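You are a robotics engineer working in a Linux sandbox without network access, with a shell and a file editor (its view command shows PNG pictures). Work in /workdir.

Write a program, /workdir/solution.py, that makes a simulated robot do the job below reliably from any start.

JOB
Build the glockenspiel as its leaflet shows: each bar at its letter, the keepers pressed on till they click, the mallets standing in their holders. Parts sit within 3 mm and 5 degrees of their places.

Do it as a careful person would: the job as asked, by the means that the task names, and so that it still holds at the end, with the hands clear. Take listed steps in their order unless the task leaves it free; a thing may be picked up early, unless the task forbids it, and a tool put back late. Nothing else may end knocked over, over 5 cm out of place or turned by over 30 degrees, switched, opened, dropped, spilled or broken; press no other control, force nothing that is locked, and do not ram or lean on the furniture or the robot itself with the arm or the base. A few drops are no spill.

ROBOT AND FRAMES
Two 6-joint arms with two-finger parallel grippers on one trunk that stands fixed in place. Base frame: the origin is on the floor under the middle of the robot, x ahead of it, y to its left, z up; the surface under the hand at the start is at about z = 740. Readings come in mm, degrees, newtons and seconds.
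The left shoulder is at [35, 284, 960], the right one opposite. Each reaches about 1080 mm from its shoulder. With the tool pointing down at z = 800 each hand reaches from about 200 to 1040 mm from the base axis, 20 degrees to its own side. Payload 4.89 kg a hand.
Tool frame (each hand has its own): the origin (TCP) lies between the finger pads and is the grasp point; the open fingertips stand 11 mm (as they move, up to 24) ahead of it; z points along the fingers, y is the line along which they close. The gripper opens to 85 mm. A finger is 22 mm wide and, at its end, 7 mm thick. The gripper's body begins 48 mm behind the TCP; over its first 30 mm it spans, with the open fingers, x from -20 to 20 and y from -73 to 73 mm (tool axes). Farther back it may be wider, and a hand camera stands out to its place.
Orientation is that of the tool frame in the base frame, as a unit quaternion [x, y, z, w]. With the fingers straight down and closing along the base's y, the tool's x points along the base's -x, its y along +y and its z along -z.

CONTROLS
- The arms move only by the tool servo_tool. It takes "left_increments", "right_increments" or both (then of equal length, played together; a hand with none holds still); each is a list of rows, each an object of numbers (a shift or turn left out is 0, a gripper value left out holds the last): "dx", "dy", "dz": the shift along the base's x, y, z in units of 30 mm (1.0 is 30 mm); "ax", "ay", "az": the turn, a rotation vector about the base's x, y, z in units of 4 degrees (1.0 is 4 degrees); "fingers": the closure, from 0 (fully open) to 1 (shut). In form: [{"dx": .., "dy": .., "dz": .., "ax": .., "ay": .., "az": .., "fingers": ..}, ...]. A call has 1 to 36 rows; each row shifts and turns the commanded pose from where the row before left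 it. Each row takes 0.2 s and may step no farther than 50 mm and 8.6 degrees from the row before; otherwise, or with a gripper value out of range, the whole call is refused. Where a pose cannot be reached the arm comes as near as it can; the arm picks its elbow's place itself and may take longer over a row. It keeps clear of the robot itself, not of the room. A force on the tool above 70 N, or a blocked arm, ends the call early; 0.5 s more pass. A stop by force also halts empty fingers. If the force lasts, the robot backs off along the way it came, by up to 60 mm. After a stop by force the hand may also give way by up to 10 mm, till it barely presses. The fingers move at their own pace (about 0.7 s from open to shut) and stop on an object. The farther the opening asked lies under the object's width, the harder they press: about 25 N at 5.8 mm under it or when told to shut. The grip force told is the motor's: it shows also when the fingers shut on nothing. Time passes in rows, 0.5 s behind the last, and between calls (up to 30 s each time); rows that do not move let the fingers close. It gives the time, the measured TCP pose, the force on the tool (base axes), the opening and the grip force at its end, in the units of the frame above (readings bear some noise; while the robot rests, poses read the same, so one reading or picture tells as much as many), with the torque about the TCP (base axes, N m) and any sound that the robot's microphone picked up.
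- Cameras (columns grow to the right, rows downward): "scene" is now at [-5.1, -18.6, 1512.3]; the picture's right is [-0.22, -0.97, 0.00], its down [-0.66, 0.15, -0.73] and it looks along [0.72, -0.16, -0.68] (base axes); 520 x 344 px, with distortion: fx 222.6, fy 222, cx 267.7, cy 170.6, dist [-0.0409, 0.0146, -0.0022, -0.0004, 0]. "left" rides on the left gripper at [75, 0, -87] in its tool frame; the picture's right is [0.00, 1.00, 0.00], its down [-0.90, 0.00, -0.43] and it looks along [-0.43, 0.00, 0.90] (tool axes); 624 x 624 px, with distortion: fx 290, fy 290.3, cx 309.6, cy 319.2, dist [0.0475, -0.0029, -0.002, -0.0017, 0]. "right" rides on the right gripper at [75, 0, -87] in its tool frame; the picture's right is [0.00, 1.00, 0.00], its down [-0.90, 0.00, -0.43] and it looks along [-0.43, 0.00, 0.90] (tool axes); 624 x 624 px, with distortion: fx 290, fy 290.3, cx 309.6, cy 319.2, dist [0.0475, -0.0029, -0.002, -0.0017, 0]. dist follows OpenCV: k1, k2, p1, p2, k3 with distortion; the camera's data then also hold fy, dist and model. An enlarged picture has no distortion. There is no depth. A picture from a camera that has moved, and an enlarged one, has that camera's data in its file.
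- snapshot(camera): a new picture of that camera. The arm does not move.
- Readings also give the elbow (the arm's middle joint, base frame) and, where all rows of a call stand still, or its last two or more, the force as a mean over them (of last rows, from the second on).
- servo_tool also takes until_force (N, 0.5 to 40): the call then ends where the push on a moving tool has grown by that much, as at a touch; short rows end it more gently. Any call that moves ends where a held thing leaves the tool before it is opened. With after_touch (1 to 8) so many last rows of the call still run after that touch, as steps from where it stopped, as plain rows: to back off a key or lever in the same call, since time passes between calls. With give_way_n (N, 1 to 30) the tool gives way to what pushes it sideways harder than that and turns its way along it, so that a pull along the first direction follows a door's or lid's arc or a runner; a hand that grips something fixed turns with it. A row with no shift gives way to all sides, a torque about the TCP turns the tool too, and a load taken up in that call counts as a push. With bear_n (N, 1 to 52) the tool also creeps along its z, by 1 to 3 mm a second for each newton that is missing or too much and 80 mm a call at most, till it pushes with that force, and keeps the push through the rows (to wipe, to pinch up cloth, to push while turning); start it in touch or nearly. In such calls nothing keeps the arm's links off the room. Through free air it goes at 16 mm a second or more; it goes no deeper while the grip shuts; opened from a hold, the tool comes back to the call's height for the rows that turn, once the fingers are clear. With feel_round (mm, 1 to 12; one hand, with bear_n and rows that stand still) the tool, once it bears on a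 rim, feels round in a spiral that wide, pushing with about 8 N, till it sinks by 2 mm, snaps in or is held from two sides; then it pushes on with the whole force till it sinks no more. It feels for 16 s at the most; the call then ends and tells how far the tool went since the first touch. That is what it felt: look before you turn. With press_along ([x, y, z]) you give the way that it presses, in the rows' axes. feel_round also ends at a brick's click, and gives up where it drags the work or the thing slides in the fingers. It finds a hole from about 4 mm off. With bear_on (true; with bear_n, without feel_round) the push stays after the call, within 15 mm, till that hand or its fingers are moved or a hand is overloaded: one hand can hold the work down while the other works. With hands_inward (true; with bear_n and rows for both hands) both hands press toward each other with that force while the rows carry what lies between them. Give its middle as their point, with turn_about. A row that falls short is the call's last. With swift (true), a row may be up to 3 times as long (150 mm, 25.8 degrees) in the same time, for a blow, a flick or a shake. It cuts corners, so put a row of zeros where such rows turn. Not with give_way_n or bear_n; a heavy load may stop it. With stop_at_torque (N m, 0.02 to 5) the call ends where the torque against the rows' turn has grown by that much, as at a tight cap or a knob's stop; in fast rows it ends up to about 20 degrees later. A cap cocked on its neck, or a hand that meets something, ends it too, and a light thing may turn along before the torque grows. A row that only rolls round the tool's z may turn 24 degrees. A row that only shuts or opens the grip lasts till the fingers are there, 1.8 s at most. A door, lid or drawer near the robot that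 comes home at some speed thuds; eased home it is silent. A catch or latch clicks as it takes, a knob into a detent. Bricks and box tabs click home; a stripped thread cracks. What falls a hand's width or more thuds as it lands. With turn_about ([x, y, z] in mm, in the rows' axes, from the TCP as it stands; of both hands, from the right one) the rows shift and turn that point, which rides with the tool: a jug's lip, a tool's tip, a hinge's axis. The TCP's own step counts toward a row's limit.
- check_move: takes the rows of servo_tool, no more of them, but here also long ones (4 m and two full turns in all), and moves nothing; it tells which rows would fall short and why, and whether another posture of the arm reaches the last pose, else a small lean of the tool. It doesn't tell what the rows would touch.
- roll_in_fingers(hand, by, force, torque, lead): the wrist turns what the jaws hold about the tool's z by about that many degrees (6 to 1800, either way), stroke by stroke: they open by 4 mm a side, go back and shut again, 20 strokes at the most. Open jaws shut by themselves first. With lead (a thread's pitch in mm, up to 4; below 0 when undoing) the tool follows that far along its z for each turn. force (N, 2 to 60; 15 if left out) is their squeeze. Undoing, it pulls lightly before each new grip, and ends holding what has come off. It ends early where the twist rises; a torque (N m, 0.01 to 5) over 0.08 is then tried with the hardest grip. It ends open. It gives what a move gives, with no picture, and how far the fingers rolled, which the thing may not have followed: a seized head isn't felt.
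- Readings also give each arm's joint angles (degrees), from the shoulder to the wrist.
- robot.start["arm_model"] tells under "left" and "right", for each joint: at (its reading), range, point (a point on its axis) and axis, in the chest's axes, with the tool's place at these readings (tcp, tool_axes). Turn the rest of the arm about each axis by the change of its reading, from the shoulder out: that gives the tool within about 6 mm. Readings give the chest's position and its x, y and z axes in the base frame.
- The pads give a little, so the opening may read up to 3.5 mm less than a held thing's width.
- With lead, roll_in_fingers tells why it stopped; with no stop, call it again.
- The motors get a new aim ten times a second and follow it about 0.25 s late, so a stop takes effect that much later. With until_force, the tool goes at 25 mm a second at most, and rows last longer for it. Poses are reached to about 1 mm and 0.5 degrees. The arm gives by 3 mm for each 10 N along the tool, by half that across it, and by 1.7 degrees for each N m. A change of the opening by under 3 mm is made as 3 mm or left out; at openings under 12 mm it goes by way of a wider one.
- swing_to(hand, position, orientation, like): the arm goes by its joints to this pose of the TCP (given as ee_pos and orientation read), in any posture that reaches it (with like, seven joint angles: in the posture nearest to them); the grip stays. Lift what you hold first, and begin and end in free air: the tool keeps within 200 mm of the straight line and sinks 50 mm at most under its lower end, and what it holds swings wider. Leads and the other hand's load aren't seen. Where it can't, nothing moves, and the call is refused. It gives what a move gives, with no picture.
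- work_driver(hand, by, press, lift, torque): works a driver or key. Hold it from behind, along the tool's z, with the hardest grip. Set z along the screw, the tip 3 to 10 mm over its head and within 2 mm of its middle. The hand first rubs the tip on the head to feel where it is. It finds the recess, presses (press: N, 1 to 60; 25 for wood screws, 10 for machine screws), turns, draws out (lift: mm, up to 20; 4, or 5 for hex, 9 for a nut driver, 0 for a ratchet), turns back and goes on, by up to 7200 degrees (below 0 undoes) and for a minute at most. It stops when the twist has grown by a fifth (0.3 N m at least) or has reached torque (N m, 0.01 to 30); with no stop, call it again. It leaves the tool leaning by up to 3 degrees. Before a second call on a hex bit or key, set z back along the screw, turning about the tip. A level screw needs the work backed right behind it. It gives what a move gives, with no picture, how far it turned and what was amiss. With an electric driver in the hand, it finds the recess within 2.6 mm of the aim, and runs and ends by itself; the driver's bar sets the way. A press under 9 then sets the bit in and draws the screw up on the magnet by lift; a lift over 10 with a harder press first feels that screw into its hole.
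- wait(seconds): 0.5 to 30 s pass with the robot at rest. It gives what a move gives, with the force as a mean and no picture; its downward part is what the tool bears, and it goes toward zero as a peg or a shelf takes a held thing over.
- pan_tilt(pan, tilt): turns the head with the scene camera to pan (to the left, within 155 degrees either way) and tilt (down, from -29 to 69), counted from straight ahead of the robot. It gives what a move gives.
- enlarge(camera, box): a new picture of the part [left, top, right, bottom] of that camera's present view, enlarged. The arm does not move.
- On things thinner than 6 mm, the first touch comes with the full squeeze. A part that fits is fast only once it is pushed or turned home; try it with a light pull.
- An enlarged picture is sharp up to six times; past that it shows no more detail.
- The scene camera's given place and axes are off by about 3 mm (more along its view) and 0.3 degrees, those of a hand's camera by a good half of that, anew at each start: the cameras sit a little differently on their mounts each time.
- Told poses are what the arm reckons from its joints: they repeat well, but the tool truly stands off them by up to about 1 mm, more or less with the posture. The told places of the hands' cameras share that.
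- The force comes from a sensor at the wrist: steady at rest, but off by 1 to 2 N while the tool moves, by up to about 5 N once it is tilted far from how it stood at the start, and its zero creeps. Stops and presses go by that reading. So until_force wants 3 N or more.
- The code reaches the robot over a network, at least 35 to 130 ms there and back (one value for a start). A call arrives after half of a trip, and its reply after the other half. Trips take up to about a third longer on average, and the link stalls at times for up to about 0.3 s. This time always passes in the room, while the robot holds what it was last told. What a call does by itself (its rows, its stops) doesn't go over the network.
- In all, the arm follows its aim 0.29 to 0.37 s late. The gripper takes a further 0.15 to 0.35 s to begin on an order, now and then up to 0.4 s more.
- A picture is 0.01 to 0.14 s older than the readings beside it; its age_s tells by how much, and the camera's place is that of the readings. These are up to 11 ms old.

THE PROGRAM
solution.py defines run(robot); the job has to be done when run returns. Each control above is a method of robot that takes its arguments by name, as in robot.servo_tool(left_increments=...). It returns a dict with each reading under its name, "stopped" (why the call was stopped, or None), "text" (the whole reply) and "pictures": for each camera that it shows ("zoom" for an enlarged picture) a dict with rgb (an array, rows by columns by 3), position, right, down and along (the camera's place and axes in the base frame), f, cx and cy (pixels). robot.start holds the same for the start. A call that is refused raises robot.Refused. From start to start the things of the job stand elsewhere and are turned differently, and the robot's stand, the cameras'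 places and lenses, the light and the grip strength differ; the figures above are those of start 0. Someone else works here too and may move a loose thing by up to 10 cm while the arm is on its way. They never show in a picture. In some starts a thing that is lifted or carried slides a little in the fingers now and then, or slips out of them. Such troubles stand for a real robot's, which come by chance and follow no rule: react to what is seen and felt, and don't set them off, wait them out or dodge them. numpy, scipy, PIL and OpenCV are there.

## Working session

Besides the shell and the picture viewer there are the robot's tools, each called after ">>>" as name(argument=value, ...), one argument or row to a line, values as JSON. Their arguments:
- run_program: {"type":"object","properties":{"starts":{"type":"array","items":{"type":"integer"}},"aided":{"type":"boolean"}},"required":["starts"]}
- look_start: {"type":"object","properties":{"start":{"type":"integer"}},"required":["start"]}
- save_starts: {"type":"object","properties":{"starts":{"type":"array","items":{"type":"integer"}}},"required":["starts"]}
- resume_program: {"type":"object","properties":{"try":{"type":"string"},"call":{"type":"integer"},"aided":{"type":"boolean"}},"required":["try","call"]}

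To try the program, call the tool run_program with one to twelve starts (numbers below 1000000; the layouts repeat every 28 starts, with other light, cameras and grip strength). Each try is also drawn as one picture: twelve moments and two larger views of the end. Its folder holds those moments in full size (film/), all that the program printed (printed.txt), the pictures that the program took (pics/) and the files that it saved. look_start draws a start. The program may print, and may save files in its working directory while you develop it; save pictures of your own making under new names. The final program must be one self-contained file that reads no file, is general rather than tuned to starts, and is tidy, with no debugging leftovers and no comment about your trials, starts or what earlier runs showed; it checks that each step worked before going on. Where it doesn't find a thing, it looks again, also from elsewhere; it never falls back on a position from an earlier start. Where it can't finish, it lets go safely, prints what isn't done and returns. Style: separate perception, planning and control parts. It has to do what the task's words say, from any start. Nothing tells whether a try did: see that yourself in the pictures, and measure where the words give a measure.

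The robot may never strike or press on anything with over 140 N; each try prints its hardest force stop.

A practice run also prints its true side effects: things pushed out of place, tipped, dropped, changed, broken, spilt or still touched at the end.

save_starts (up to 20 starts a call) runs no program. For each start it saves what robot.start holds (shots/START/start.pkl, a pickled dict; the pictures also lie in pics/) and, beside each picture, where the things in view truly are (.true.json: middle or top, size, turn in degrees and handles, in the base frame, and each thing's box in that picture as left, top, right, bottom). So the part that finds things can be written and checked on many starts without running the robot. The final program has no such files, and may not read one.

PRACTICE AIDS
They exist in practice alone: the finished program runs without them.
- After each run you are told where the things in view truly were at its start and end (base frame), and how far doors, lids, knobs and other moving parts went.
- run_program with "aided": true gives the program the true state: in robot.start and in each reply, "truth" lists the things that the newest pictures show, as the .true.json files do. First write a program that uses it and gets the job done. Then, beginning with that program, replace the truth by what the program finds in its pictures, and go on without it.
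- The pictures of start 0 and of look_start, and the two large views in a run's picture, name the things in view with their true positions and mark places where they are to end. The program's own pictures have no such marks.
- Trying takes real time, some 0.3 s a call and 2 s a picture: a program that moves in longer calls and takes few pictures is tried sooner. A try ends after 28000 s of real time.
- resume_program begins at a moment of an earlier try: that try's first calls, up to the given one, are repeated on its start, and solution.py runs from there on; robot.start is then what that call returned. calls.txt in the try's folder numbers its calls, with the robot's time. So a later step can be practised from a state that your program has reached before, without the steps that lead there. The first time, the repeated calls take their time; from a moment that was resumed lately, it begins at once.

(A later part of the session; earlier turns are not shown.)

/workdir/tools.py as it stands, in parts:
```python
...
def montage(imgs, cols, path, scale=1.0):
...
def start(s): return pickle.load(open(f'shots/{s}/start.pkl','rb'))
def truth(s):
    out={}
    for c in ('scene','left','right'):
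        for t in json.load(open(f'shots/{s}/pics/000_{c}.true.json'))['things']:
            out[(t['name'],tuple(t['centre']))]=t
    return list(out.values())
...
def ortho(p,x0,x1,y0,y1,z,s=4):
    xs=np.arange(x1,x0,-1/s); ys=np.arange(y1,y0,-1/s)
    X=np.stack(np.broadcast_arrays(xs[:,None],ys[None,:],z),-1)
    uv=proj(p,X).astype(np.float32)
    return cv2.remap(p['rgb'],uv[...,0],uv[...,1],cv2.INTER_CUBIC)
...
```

View /workdir/v/a.png

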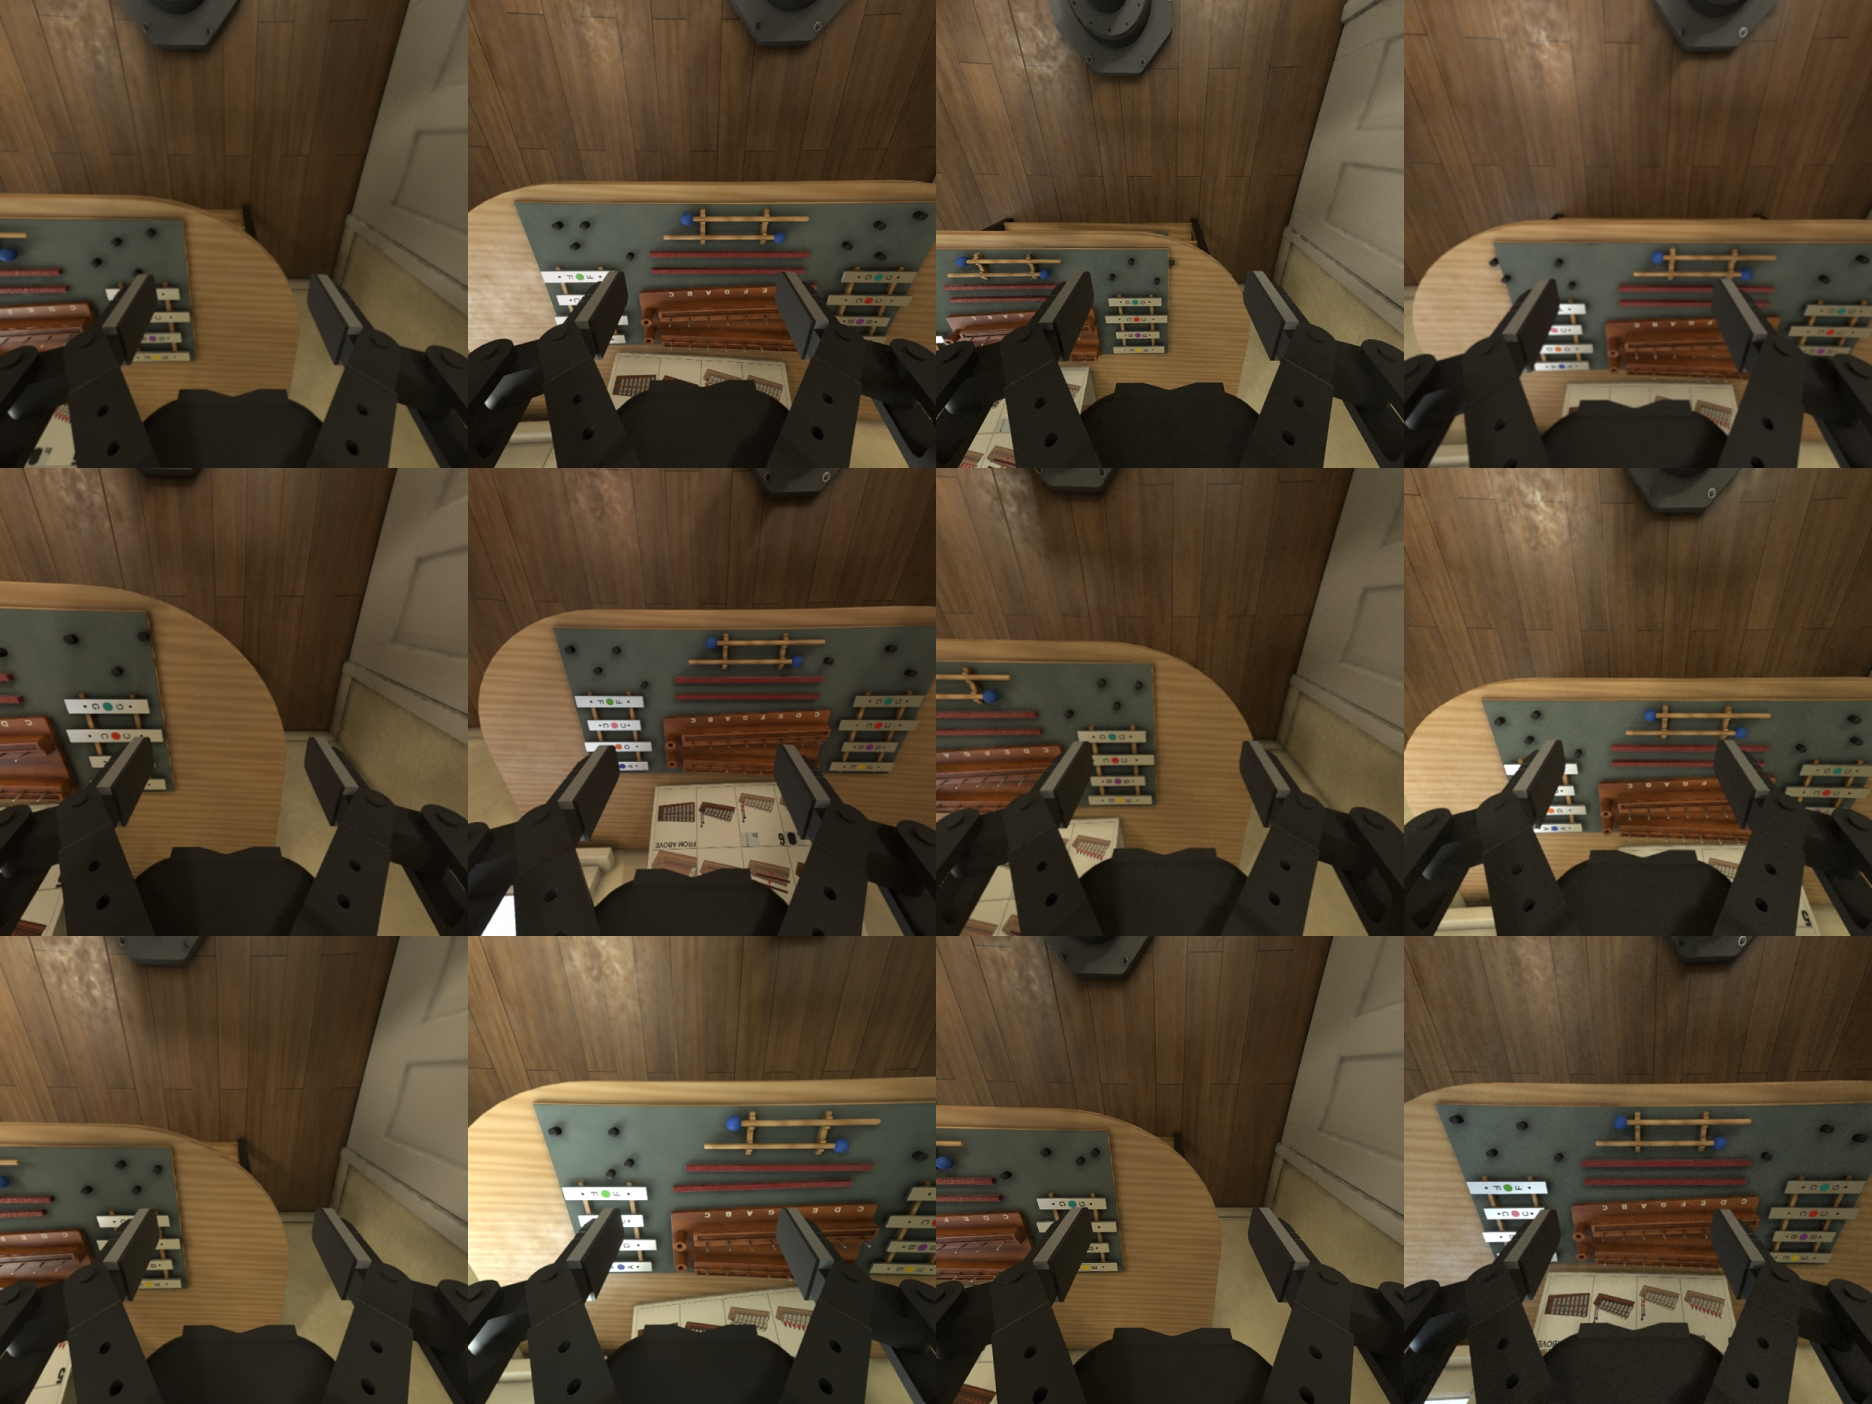

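```bash
cd /workdir; cat > reach.py <<'EOF'
from tools import *
from scipy.spatial.transform import Rotation as R
DOWN=R.from_quat([0,1,0,0])
def ori(yaw=0,pitch=0,roll=0):
    return (R.from_euler('ZXY',[yaw,roll,pitch],degrees=True)*DOWN).as_matrix()
def spare(hand,tip,M):
    s=1 if hand=='left' else -1
    base=np.array([60,420*s,960.]); z=M[:,2]
    W=np.array(tip)-z*(242+24.3)-base
    r=np.hypot(W[0],W[1]); a=np.arctan2(W[1],W[0])+s*np.arcsin(133.3/r)
    f=np.array([np.cos(a),np.sin(a),0]); n=np.array([-np.sin(a),np.cos(a),0])
    w=np.cross(z,n); w/=np.linalg.norm(w)
    P=W-100*w
    return 817-np.hypot(P@f,P[2])
if __name__=='__main__':
    print(np.cross([0,0,-1],[0,1,0]))
    LEN=160*2**(-np.array([0,2,4,5,7,9,11,12])/24)
    slots={0:(66,287),1:(123,-287),2:(180,287),3:(9,-287),4:(9,287),5:(180,-287),6:(123,287),7:(66,-287)}
    for rx in (763,813):
      for ry in (-264,-214,-164,-114,-64):
        O=np.array([rx+128.5,ry+18]); out=[]
        for k in range(8):
            best=[]
            for h in ('left','right'):
              for yaw in (90,-90):
                for p in (0,-10,-15,-20,-25):
                  for r in (0,5,-5,10,-10,15,-15):
                    z=752.5+11*abs(np.sin(np.radians(p)))
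                    m=min(spare(h,[rx+slots[k][0],ry+slots[k][1],z],ori(yaw,p,r)),spare(h,[rx+slots[k][0],ry+slots[k][1],z+60],ori(yaw,p,r)),spare(h,[O[0],O[1]+133-38*k,z+34],ori(0,p,r)),spare(h,[O[0],O[1]+133-38*k,z+64],ori(0,p,r)))
                    best.append((max(0,12-m)*10+abs(p)*0.3+abs(r),h[0],yaw,p,r,round(m)))
            out.append(min(best)[1:])
        print(rx,ry,' '.join('%s%+d/%d/%d:%d'%o for o in out))
    print('felts')
    for rx in (763,813):
      for ry in (-264,-214,-164,-114,-64):
        O=np.array([rx+128.5,ry+18]); out=[]
        for dx in (49,-49):
          for off in (0,-38,-76):
            best=[]
            for h in ('left','right'):
              for yaw in (90,-90):
                for p in (0,-10,-15,-20,-25):
                  for r in (0,5,-5,10,-10,15,-15,20,-20):
                    m=min(spare(h,[O[0]+dx,O[1]+off,785+z],ori(yaw,p,r)) for z in (0,35))
                    best.append((max(0,12-m)*10+abs(p)*0.8+abs(r),h[0],yaw,p,r,round(m)))
            out.append(min(best)[1:])
        print(rx,ry,' '.join('%s%+d/%d/%d:%d'%o for o in out))
    print('keepers')
    for rx in (763,813):
      for ry in (-264,-214,-164,-114,-64):
        O=np.array([rx+128.5,ry+18]); out=[]
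        for k in range(8):
            best=[]
            for h in ('left','right'):
              for yaw in (0,15,-15,30,-30):
                for p in (0,-10,-15,-20,-25,-30):
                    m=min(spare(h,[O[0]+.276*LEN[k],O[1]+133-38*k,800+z],ori(yaw,p,0)) for z in (0,25))
                    best.append((max(0,12-m)*10+abs(p)+abs(yaw)*.1,h[0],yaw,p,round(m)))
            out.append(min(best)[1:])
        print(rx,ry,' '.join('%s%+d/%d:%d'%o for o in out))
EOF
python3 reach.py; python3 -c "
from reach import *
for s in range(3):
    st=start(s)
    for h in ('left','right'):
        M=R.from_quat(st[h+'_orientation']).as_matrix(); e=np.radians(st[h+'_joint angles'][3])
        print(817-spare(h,np.array(st[h+'_ee_pos'])+M[:,2]*24.3,M), np.sqrt(425**2+392**2+2*425*392*np.cos(e)))
"
```

```text
[1 0 0]
763 -264 r-90/0/0:31 r-90/0/0:43 r+90/-25/-10:17 r-90/0/0:64 r-90/0/0:72 r-90/0/0:25 r+90/-15/0:13 r-90/0/0:85
763 -214 r+90/-10/0:30 r-90/0/0:27 r+90/-25/-15:14 r-90/0/0:51 r-90/0/0:52 r-90/0/0:31 r+90/-25/0:12 r-90/0/0:81
763 -164 l-90/-10/0:22 r-90/-10/0:51 l-90/-20/0:13 r-90/0/0:36 r-90/0/0:23 r-90/0/0:34 r+90/-20/-10:16 r-90/0/0:74
763 -114 l-90/-10/0:45 r-90/-10/0:29 l-90/-15/0:18 r-90/0/0:18 r+90/-10/0:21 r-90/0/0:35 r+90/-25/-15:15 r-90/0/0:64
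763 -64 l-90/0/0:22 r-90/-15/0:23 l-90/-10/0:23 r-90/-10/0:41 l-90/-15/0:15 r-90/0/0:28 l-90/-25/-5:17 r-90/0/0:52
813 -264 r+90/-15/0:19 r-90/-10/0:39 r+90/-25/-15:-13 r-90/0/0:15 r-90/0/0:22 r-90/0/10:23 r+90/-20/-10:16 r-90/0/0:35
813 -214 r+90/-25/0:18 r-90/-10/0:25 r+90/-25/-15:-32 r-90/-10/0:49 r+90/-10/0:36 r-90/0/10:28 r+90/-20/-15:13 r-90/0/0:31
813 -164 l-90/-20/0:16 r-90/-15/0:26 l-90/-25/5:-17 r-90/-10/0:34 r+90/-15/0:22 r-90/0/10:20 r+90/-25/-15:-3 r-90/0/0:25
813 -114 l-90/-15/0:20 r-90/-20/0:23 l-90/-25/10:1 r-90/-10/0:16 r+90/-25/0:20 r-90/-10/10:30 r+90/-25/-15:-28 r-90/0/0:15
813 -64 l-90/-10/0:20 r-90/-25/0:16 l-90/-25/10:27 r-90/-15/0:16 l-90/-25/-5:17 r-90/-10/10:25 l+90/-25/-15:-3 r-90/-10/0:49
felts
763 -264 r-90/0/0:19 r-90/0/0:26 r-90/0/0:31 r-90/0/0:115 r-90/0/0:122 r-90/0/0:128
763 -214 r-90/0/5:32 r-90/0/0:17 r-90/0/0:24 r-90/0/0:103 r-90/0/0:112 r-90/0/0:120
763 -164 r-90/0/5:18 r-90/0/5:29 r-90/0/0:14 r-90/0/0:88 r-90/0/0:99 r-90/0/0:110
763 -114 r-90/0/10:24 r-90/0/5:14 r-90/0/5:26 r-90/0/0:70 r-90/0/0:84 r-90/0/0:96
763 -64 r-90/0/15:25 r-90/0/10:19 r-90/0/10:33 r-90/0/0:50 r-90/0/0:65 r-90/0/0:79
813 -264 r-90/0/10:17 r-90/0/10:24 r-90/0/10:29 r-90/0/0:66 r-90/0/0:73 r-90/0/0:79
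813 -214 r-90/0/15:28 r-90/0/10:15 r-90/0/10:22 r-90/0/0:55 r-90/0/0:64 r-90/0/0:71
813 -164 r-90/0/15:14 r-90/0/15:25 r-90/0/10:12 r-90/0/0:40 r-90/0/0:52 r-90/0/0:61
813 -114 r-90/0/20:18 r-90/0/20:31 r-90/0/15:22 r-90/0/0:24 r-90/0/0:37 r-90/0/0:48
813 -64 r+90/-10/-20:14 r-90/0/20:13 r-90/0/20:27 r-90/0/5:26 r-90/0/0:19 r-90/0/0:33
keepers
763 -264 r+0/-10:33 r+0/-10:48 r+0/0:15 r+0/0:25 r+0/0:35 r+0/0:43 r+0/0:49 r+0/0:52
763 -214 r+0/-10:15 r+0/-10:32 r+0/-10:47 r+0/0:13 r+0/0:25 r+0/0:35 r+0/0:43 r+0/0:48
763 -164 r+0/-15:14 r+0/-10:12 r+0/-10:29 r+0/-10:44 r+0/0:12 r+0/0:24 r+0/0:34 r+0/0:42
763 -114 l+0/-15:25 l-15/-15:16 r+15/-10:13 r+0/-10:26 r+0/-10:42 r+0/-10:56 r+0/0:23 r+0/0:32
763 -64 l+0/-10:24 l-15/-10:15 l+0/-15:18 r+0/-15:26 r+0/-10:23 r+0/-10:39 r+0/-10:54 r+0/0:20
813 -264 r+0/-20:28 r+0/-15:22 r+0/-10:13 r+0/-10:23 r+0/-10:33 r+0/-10:41 r+0/-10:47 r+0/-10:50
813 -214 r+15/-20:15 r+0/-20:26 r+0/-15:21 r+15/-10:13 r+0/-10:23 r+0/-10:33 r+0/-10:41 r+0/-10:47
813 -164 r+15/-25:15 r+15/-20:13 r+0/-20:24 r+0/-15:18 r+15/-10:12 r+0/-10:22 r+0/-10:32 r+0/-10:40
813 -114 l+0/-25:17 r+15/-25:12 r+0/-25:22 r+0/-20:20 r+0/-15:16 r+0/-15:30 r+0/-10:21 r+0/-10:31
813 -64 l+0/-20:18 l-15/-20:12 l-15/-25:18 r+0/-25:18 r+0/-20:18 r+0/-15:14 r+0/-15:28 r+0/-10:18
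533.4965036291811 533.3515009490046
530.0353994729003 530.1099775151197
527.4580710313725 527.397704516185
523.6690990640969 523.5838240458861
608.3248392766533 608.0264702866422
600.1385408793665 600.359534526202
```

```bash
cd /workdir; python3 -c "
from tools import *
ims=[]
for f in sorted(glob.glob('runs/008_start0/pics/*.png'))[3:]:
    ims.append(np.array(Image.open(f))[:,:,:3]); print(f,ims[-1].shape)
montage(ims[:20],5,'v/a.png',0.6)
"
```

```text
runs/008_start0/pics/072_right.png (624, 624, 3)
runs/008_start0/pics/074_right.png (624, 624, 3)
runs/008_start0/pics/077_right.png (624, 624, 3)
runs/008_start0/pics/078_zoom.png (624, 624, 3)
runs/008_start0/pics/080_right.png (624, 624, 3)
runs/008_start0/pics/082_right.png (624, 624, 3)
runs/008_start0/pics/086_right.png (624, 624, 3)
runs/008_start0/pics/088_right.png (624, 624, 3)
runs/008_start0/pics/093_right.png (624, 624, 3)
runs/008_start0/pics/095_right.png (624, 624, 3)
runs/008_start0/pics/098_right.png (624, 624, 3)
runs/008_start0/pics/099_zoom.png (624, 624, 3)
runs/008_start0/pics/101_right.png (624, 624, 3)
runs/008_start0/pics/103_right.png (624, 624, 3)
runs/008_start0/pics/107_right.png (624, 624, 3)
runs/008_start0/pics/109_right.png (624, 624, 3)
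runs/008_start0/pics/114_right.png (624, 624, 3)
runs/008_start0/pics/116_right.png (624, 624, 3)
runs/008_start0/pics/119_right.png (624, 624, 3)
runs/008_start0/pics/120_zoom.png (624, 624, 3)
runs/008_start0/pics/122_right.png (624, 624, 3)
runs/008_start0/pics/124_right.png (624, 624, 3)
runs/008_start0/pics/128_right.png (624, 624, 3)
runs/008_start0/pics/130_right.png (624, 624, 3)
runs/008_start0/pics/134_right.png (624, 624, 3)
runs/008_start0/pics/137_right.png (624, 624, 3)
runs/008_start0/pics/138_zoom.png (624, 624, 3)
runs/008_start0/pics/141_right.png (624, 624, 3)
runs/008_start0/pics/142_zoom.png (624, 624, 3)
runs/008_start0/pics/145_right.png (624, 624, 3)
runs/008_start0/pics/147_right.png (624, 624, 3)
runs/008_start0/pics/149_right.png (624, 624, 3)
runs/008_start0/pics/152_right.png (624, 624, 3)
runs/008_start0/pics/155_right.png (624, 624, 3)
runs/008_start0/pics/156_zoom.png (624, 624, 3)
runs/008_start0/pics/158_right.png (624, 624, 3)
runs/008_start0/pics/163_right.png (624, 624, 3)
runs/008_start0/pics/165_right.png (624, 624, 3)
runs/008_start0/pics/166_zoom.png (624, 624, 3)
runs/008_start0/pics/169_right.png (624, 624, 3)
runs/008_start0/pics/170_zoom.png (624, 624, 3)
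runs/008_start0/pics/173_right.png (624, 624, 3)
runs/008_start0/pics/175_right.png (624, 624, 3)
runs/008_start0/pics/177_right.png (624, 624, 3)
runs/008_start0/pics/179_right.png (624, 624, 3)
runs/008_start0/pics/183_right.png (624, 624, 3)
runs/008_start0/pics/184_zoom.png (624, 624, 3)
```

View /workdir/v/a.png

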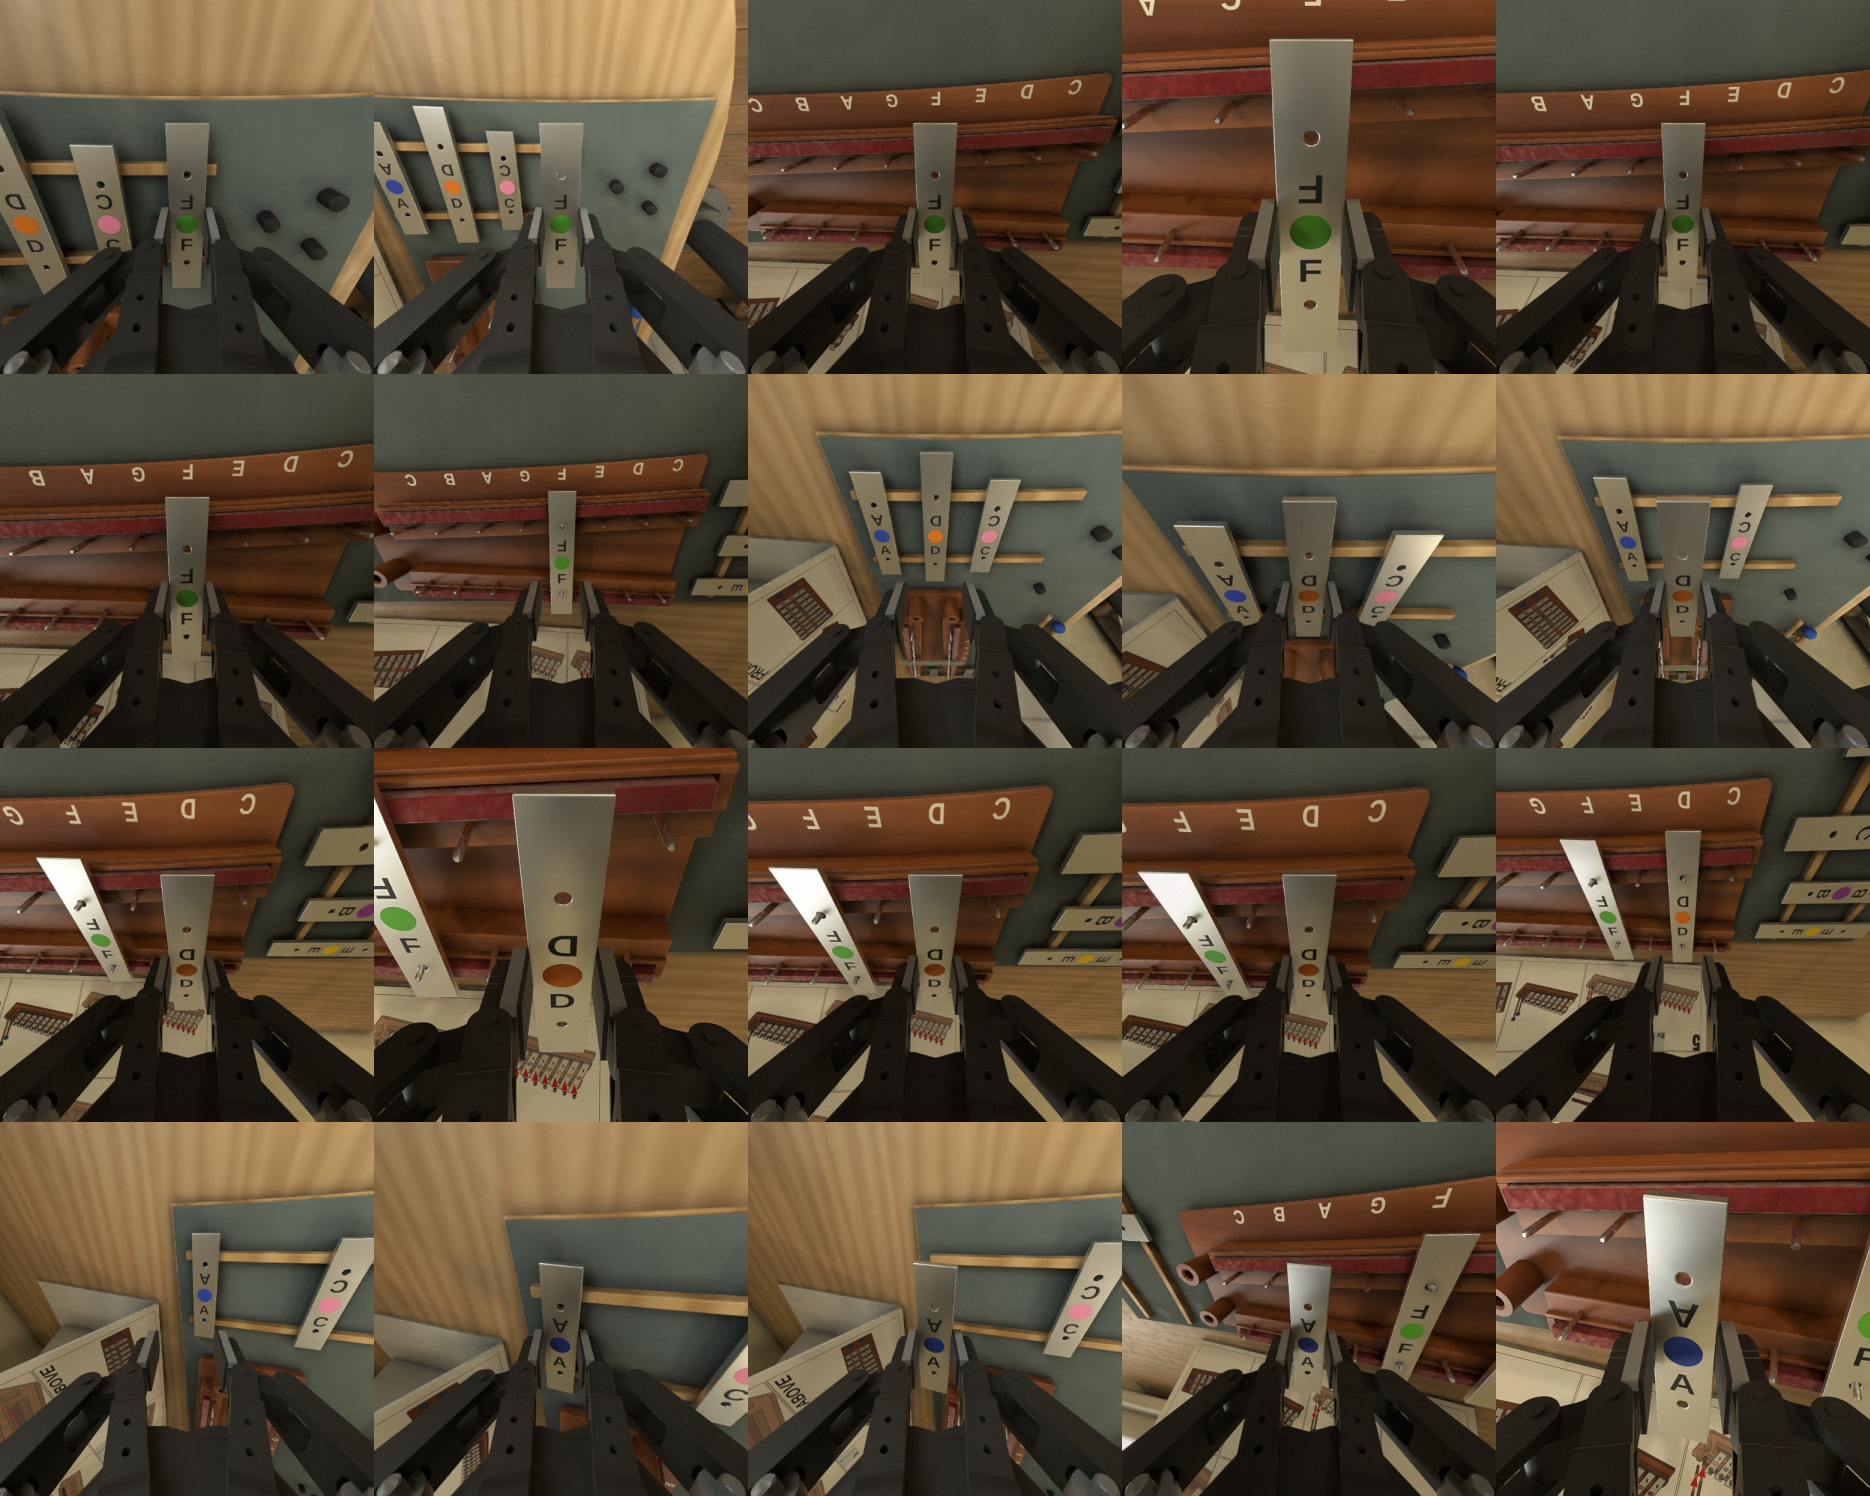

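```bash
cd /workdir; cat runs/007_start0/printed.txt | cut -c1-220 | head -60; cat > cols.py <<'EOF'
from tools import *
names={'low c':0,'d ':1,'e ':2,'f ':3,'g ':4,'a ':5,'b ':6,'high':7}
rec={}
ims=[]
for s in range(28):
    st=start(s); T=truth(s)
    f=[t['centre'] for t in T if t['name']=='felt strip']; f2=min(f)
    ref=np.array(f2[:2])+[37,0]
    for cam in ('right',):
        p=st['pictures'][cam]
        o=ortho(p,ref[0]-150,ref[0]+240,ref[1]-400,ref[1]+400,758,0.75); ims.append(o)
montage(ims,3,'v/a.png',1)
montage(ims[:15],3,'v/a.png',1);montage(ims[15:],3,'v/b.png',1)
EOF
python3 cols.py
```

```text
go [ 849.8 -263.1  853.7] e [0.   0.11 0.  ] F [ 0.1 -0.1  0.6] T [-0.01, 0.0, 0.0] gap 0.0 20.7 []
go [ 890.6 -245.3  839.7] e [ 0.    0.   -0.11] F [ 0.4 -0.1  0.2] T [0.0, 0.05, 0.0] gap 0.0 20.6 []
go [ 891.2 -245.6  788.6] e [ 0.    0.   -0.11] F [ 0.1 -0.5  0.5] T [0.08, 0.01, 0.03] gap 0.0 19.9 []
touch [ 891.3 -245.6  783.8] e [ 0.    0.   -0.11] F [ 0.3 -0.1  1.2] T [0.02, 0.0, 0.03] gap 0.0 14.8 ["stopped in row 17 (right hand): the force on the tool changed by as much as was asked; the commanded pose now lies 
go [ 891.1 -246.2  843.8] e [ 0.   -0.11 -0.11] F [ 0.4 -0.1  0.4] T [0.01, 0.06, -0.01] gap 0.0 19.9 []
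go [ 841.9 -246.4  838.6] e [ 0.   -0.11 -0.11] F [ 0.6 -0.1  0.2] T [0.02, 0.09, 0.0] gap 0.0 20.1 []
go [ 843.3 -246.6  814.3] e [ 0.    0.   -0.11] F [ 0.4 -0.2  0.5] T [0.04, 0.06, 0.01] gap 0.0 20.1 []
touch [ 843.2 -246.6  807.9] e [ 0.    0.   -0.11] F [0.1 0.  1.4] T [0.0, -0.01, 0.0] gap 0.0 15.0 ["stopped in row 18 (right hand): the force on the tool changed by as much as was asked; the commanded pose now lies on 
go [ 843.  -246.6  844. ] e [ 0.   -0.11 -0.11] F [-0.2 -0.1 -0.5] T [0.01, -0.02, -0.02] gap 0.0 20.2 []
go [ 763.2 -264.   823.4] e [ 0.08 -0.24  0.08] F [0.4 0.1 0.4] T [-0.01, 0.07, 0.0] gap 29.9 0.0 []
   T felt strip [763.0, -264.0, 753.0] -90.0 0 [748.0, 758.0]
   T felt strip [726.0, -264.0, 753.0] -90.0 0 [748.0, 758.0]
go [ 763.5 -264.7  777.3] e [ 0.08 -0.24  0.  ] F [0.2 0.6 0.8] T [-0.07, 0.04, 0.02] gap 29.9 0.0 []
grip [ 763.5 -264.7  777.3] e [ 0.08 -0.24  0.  ] F [0.2 0.2 0.7] T [-0.02, 0.03, 0.01] gap 8.4 24.8 []
go [ 763.2 -264.6  837. ] e [ 0.08 -0.24  0.  ] F [ 0.2 -0.1 -0.1] T [0.02, 0.03, -0.01] gap 8.4 25.2 []
   T felt strip [763.0, -264.0, 813.0] -90.0 1 [808.0, 818.0]
   T felt strip [726.0, -264.0, 753.0] -90.0 0 [748.0, 758.0]
go [ 842.5 -246.4  838.9] e [-0.16 -0.    0.14] F [ 0.  -0.1  0.1] T [-0.01, 0.0, 0.0] gap 8.4 24.6 []
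   T felt strip [843.0, -246.0, 814.0] -87.0 1 [809.0, 820.0]
   T felt strip [726.0, -264.0, 753.0] -90.0 0 [748.0, 758.0]
go [ 842.4 -246.7  816.1] e [-0.16 -0.    0.14] F [-0.1 -0.1  0.3] T [0.01, 0.0, 0.01] gap 8.4 25.1 []
   T felt strip [843.0, -246.0, 792.0] -87.0 1 [786.0, 798.0]
   T felt strip [726.0, -264.0, 753.0] -90.0 0 [748.0, 758.0]
touch [ 842.3 -246.7  811.6] e [-0.49 -0.01  0.14] F [0.4 0.3 1.8] T [-0.22, 0.04, 0.01] gap 8.4 24.7 ["stopped in row 15 (right hand): the force on the tool changed by as much as was asked; the commanded pose now lies o
   T felt strip [842.0, -247.0, 787.0] -87.0 1 [781.0, 794.0]
   T felt strip [726.0, -264.0, 753.0] -90.0 0 [748.0, 758.0]
grip [ 842.3 -246.8  811.7] e [ 0.   -0.16  0.14] F [ 0.1 -0.2  0.5] T [0.03, 0.01, 0.01] gap 16.5 0.1 []
go [ 842.3 -246.9  871.1] e [ 0.   -0.16  0.14] F [ 0.2 -0.3 -0.4] T [0.04, 0.05, -0.01] gap 16.5 0.1 []
   T felt strip [842.0, -247.0, 787.0] -87.0 1 [780.0, 794.0]
   T felt strip [726.0, -264.0, 753.0] -90.0 0 [748.0, 758.0]
[ 0.21 -0.   -0.98]
go [ 722.  -264.9  823.2] e [ 0.08 -0.26  0.01] F [0.2 0.  0.1] T [0.02, 0.03, 0.01] gap 30.4 0.0 []
   T felt strip [842.0, -247.0, 787.0] -87.0 1 [780.0, 794.0]
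   T felt strip [726.0, -264.0, 753.0] -90.0 0 [748.0, 758.0]
go [ 721.6 -264.7  777.6] e [-0.01 -0.17  0.08] F [ 0.4 -0.5  0.2] T [0.07, 0.06, 0.03] gap 30.4 0.1 []
grip [ 721.8 -264.8  777.1] e [-0.01 -0.17  0.08] F [ 0.3 -0.2 -0.3] T [0.04, 0.03, 0.02] gap 8.8 24.6 []
go [ 722.1 -264.7  847.6] e [-0.01 -0.17  0.08] F [ 0.3 -0.6 -0.6] T [0.08, 0.03, 0.01] gap 8.8 25.4 []
   T felt strip [842.0, -247.0, 787.0] -87.0 1 [780.0, 794.0]
   T felt strip [727.0, -264.0, 824.0] -90.0 0 [819.0, 829.0]
go [ 936.1 -245.7  847.2] e [ 0.03 -0.1   0.18] F [ 0.5 -0.7  0. ] T [0.09, 0.07, 0.02] gap 8.8 25.2 []
   T felt strip [842.0, -247.0, 787.0] -87.0 1 [780.0, 794.0]
   T felt strip [941.0, -246.0, 823.0] -93.0 0 [818.0, 828.0]
go [ 936.1 -245.8  816.9] e [ 0.03 -0.1   0.18] F [ 0.4 -0.5  0.1] T [0.08, 0.06, 0.01] gap 8.8 25.0 []
   T felt strip [842.0, -247.0, 787.0] -87.0 1 [780.0, 794.0]
   T felt strip [941.0, -246.0, 793.0] -93.0 1 [788.0, 798.0]
touch [ 936.1 -245.6  811.5] e [-0.22 -0.17  0.15] F [ 0.4 -0.5 -0.4] T [0.06, 0.04, 0.01] gap 8.8 25.0 ["stopped in row 16 (right hand): the force on the tool changed by as much as was asked; the commanded pose now lies
   T felt strip [842.0, -247.0, 787.0] -87.0 1 [780.0, 794.0]
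   T felt strip [941.0, -245.0, 788.0] -93.0 2 [782.0, 794.0]
grip [ 936.  -246.1  811.7] e [-0.22 -0.17  0.15] F [ 0.  -0.3 -0.4] T [0.04, -0.01, 0.0] gap 15.6 0.0 []
go [ 935.4 -246.1  871.7] e [-0.22 -0.17  0.15] F [ 0.3 -0.5 -0.5] T [0.07, 0.03, 0.0] gap 15.6 0.0 []
   T felt strip [842.0, -247.0, 787.0] -87.0 1 [780.0, 794.0]
   T felt strip [940.0, -246.0, 785.0] -93.0 0 [780.0, 790.0]
go [ 899.8 -246.2  905.1] e [-0.11  0.11  0.11] F [0.4 0.  0. ] T [0.01, 0.04, -0.01] gap 15.6 0.1 []
   T felt strip [842.0, -247.0, 787.0] -87.0 1 [780.0, 794.0]
   T felt strip [940.0, -246.0, 785.0] -93.0 0 [780.0, 790.0]
```

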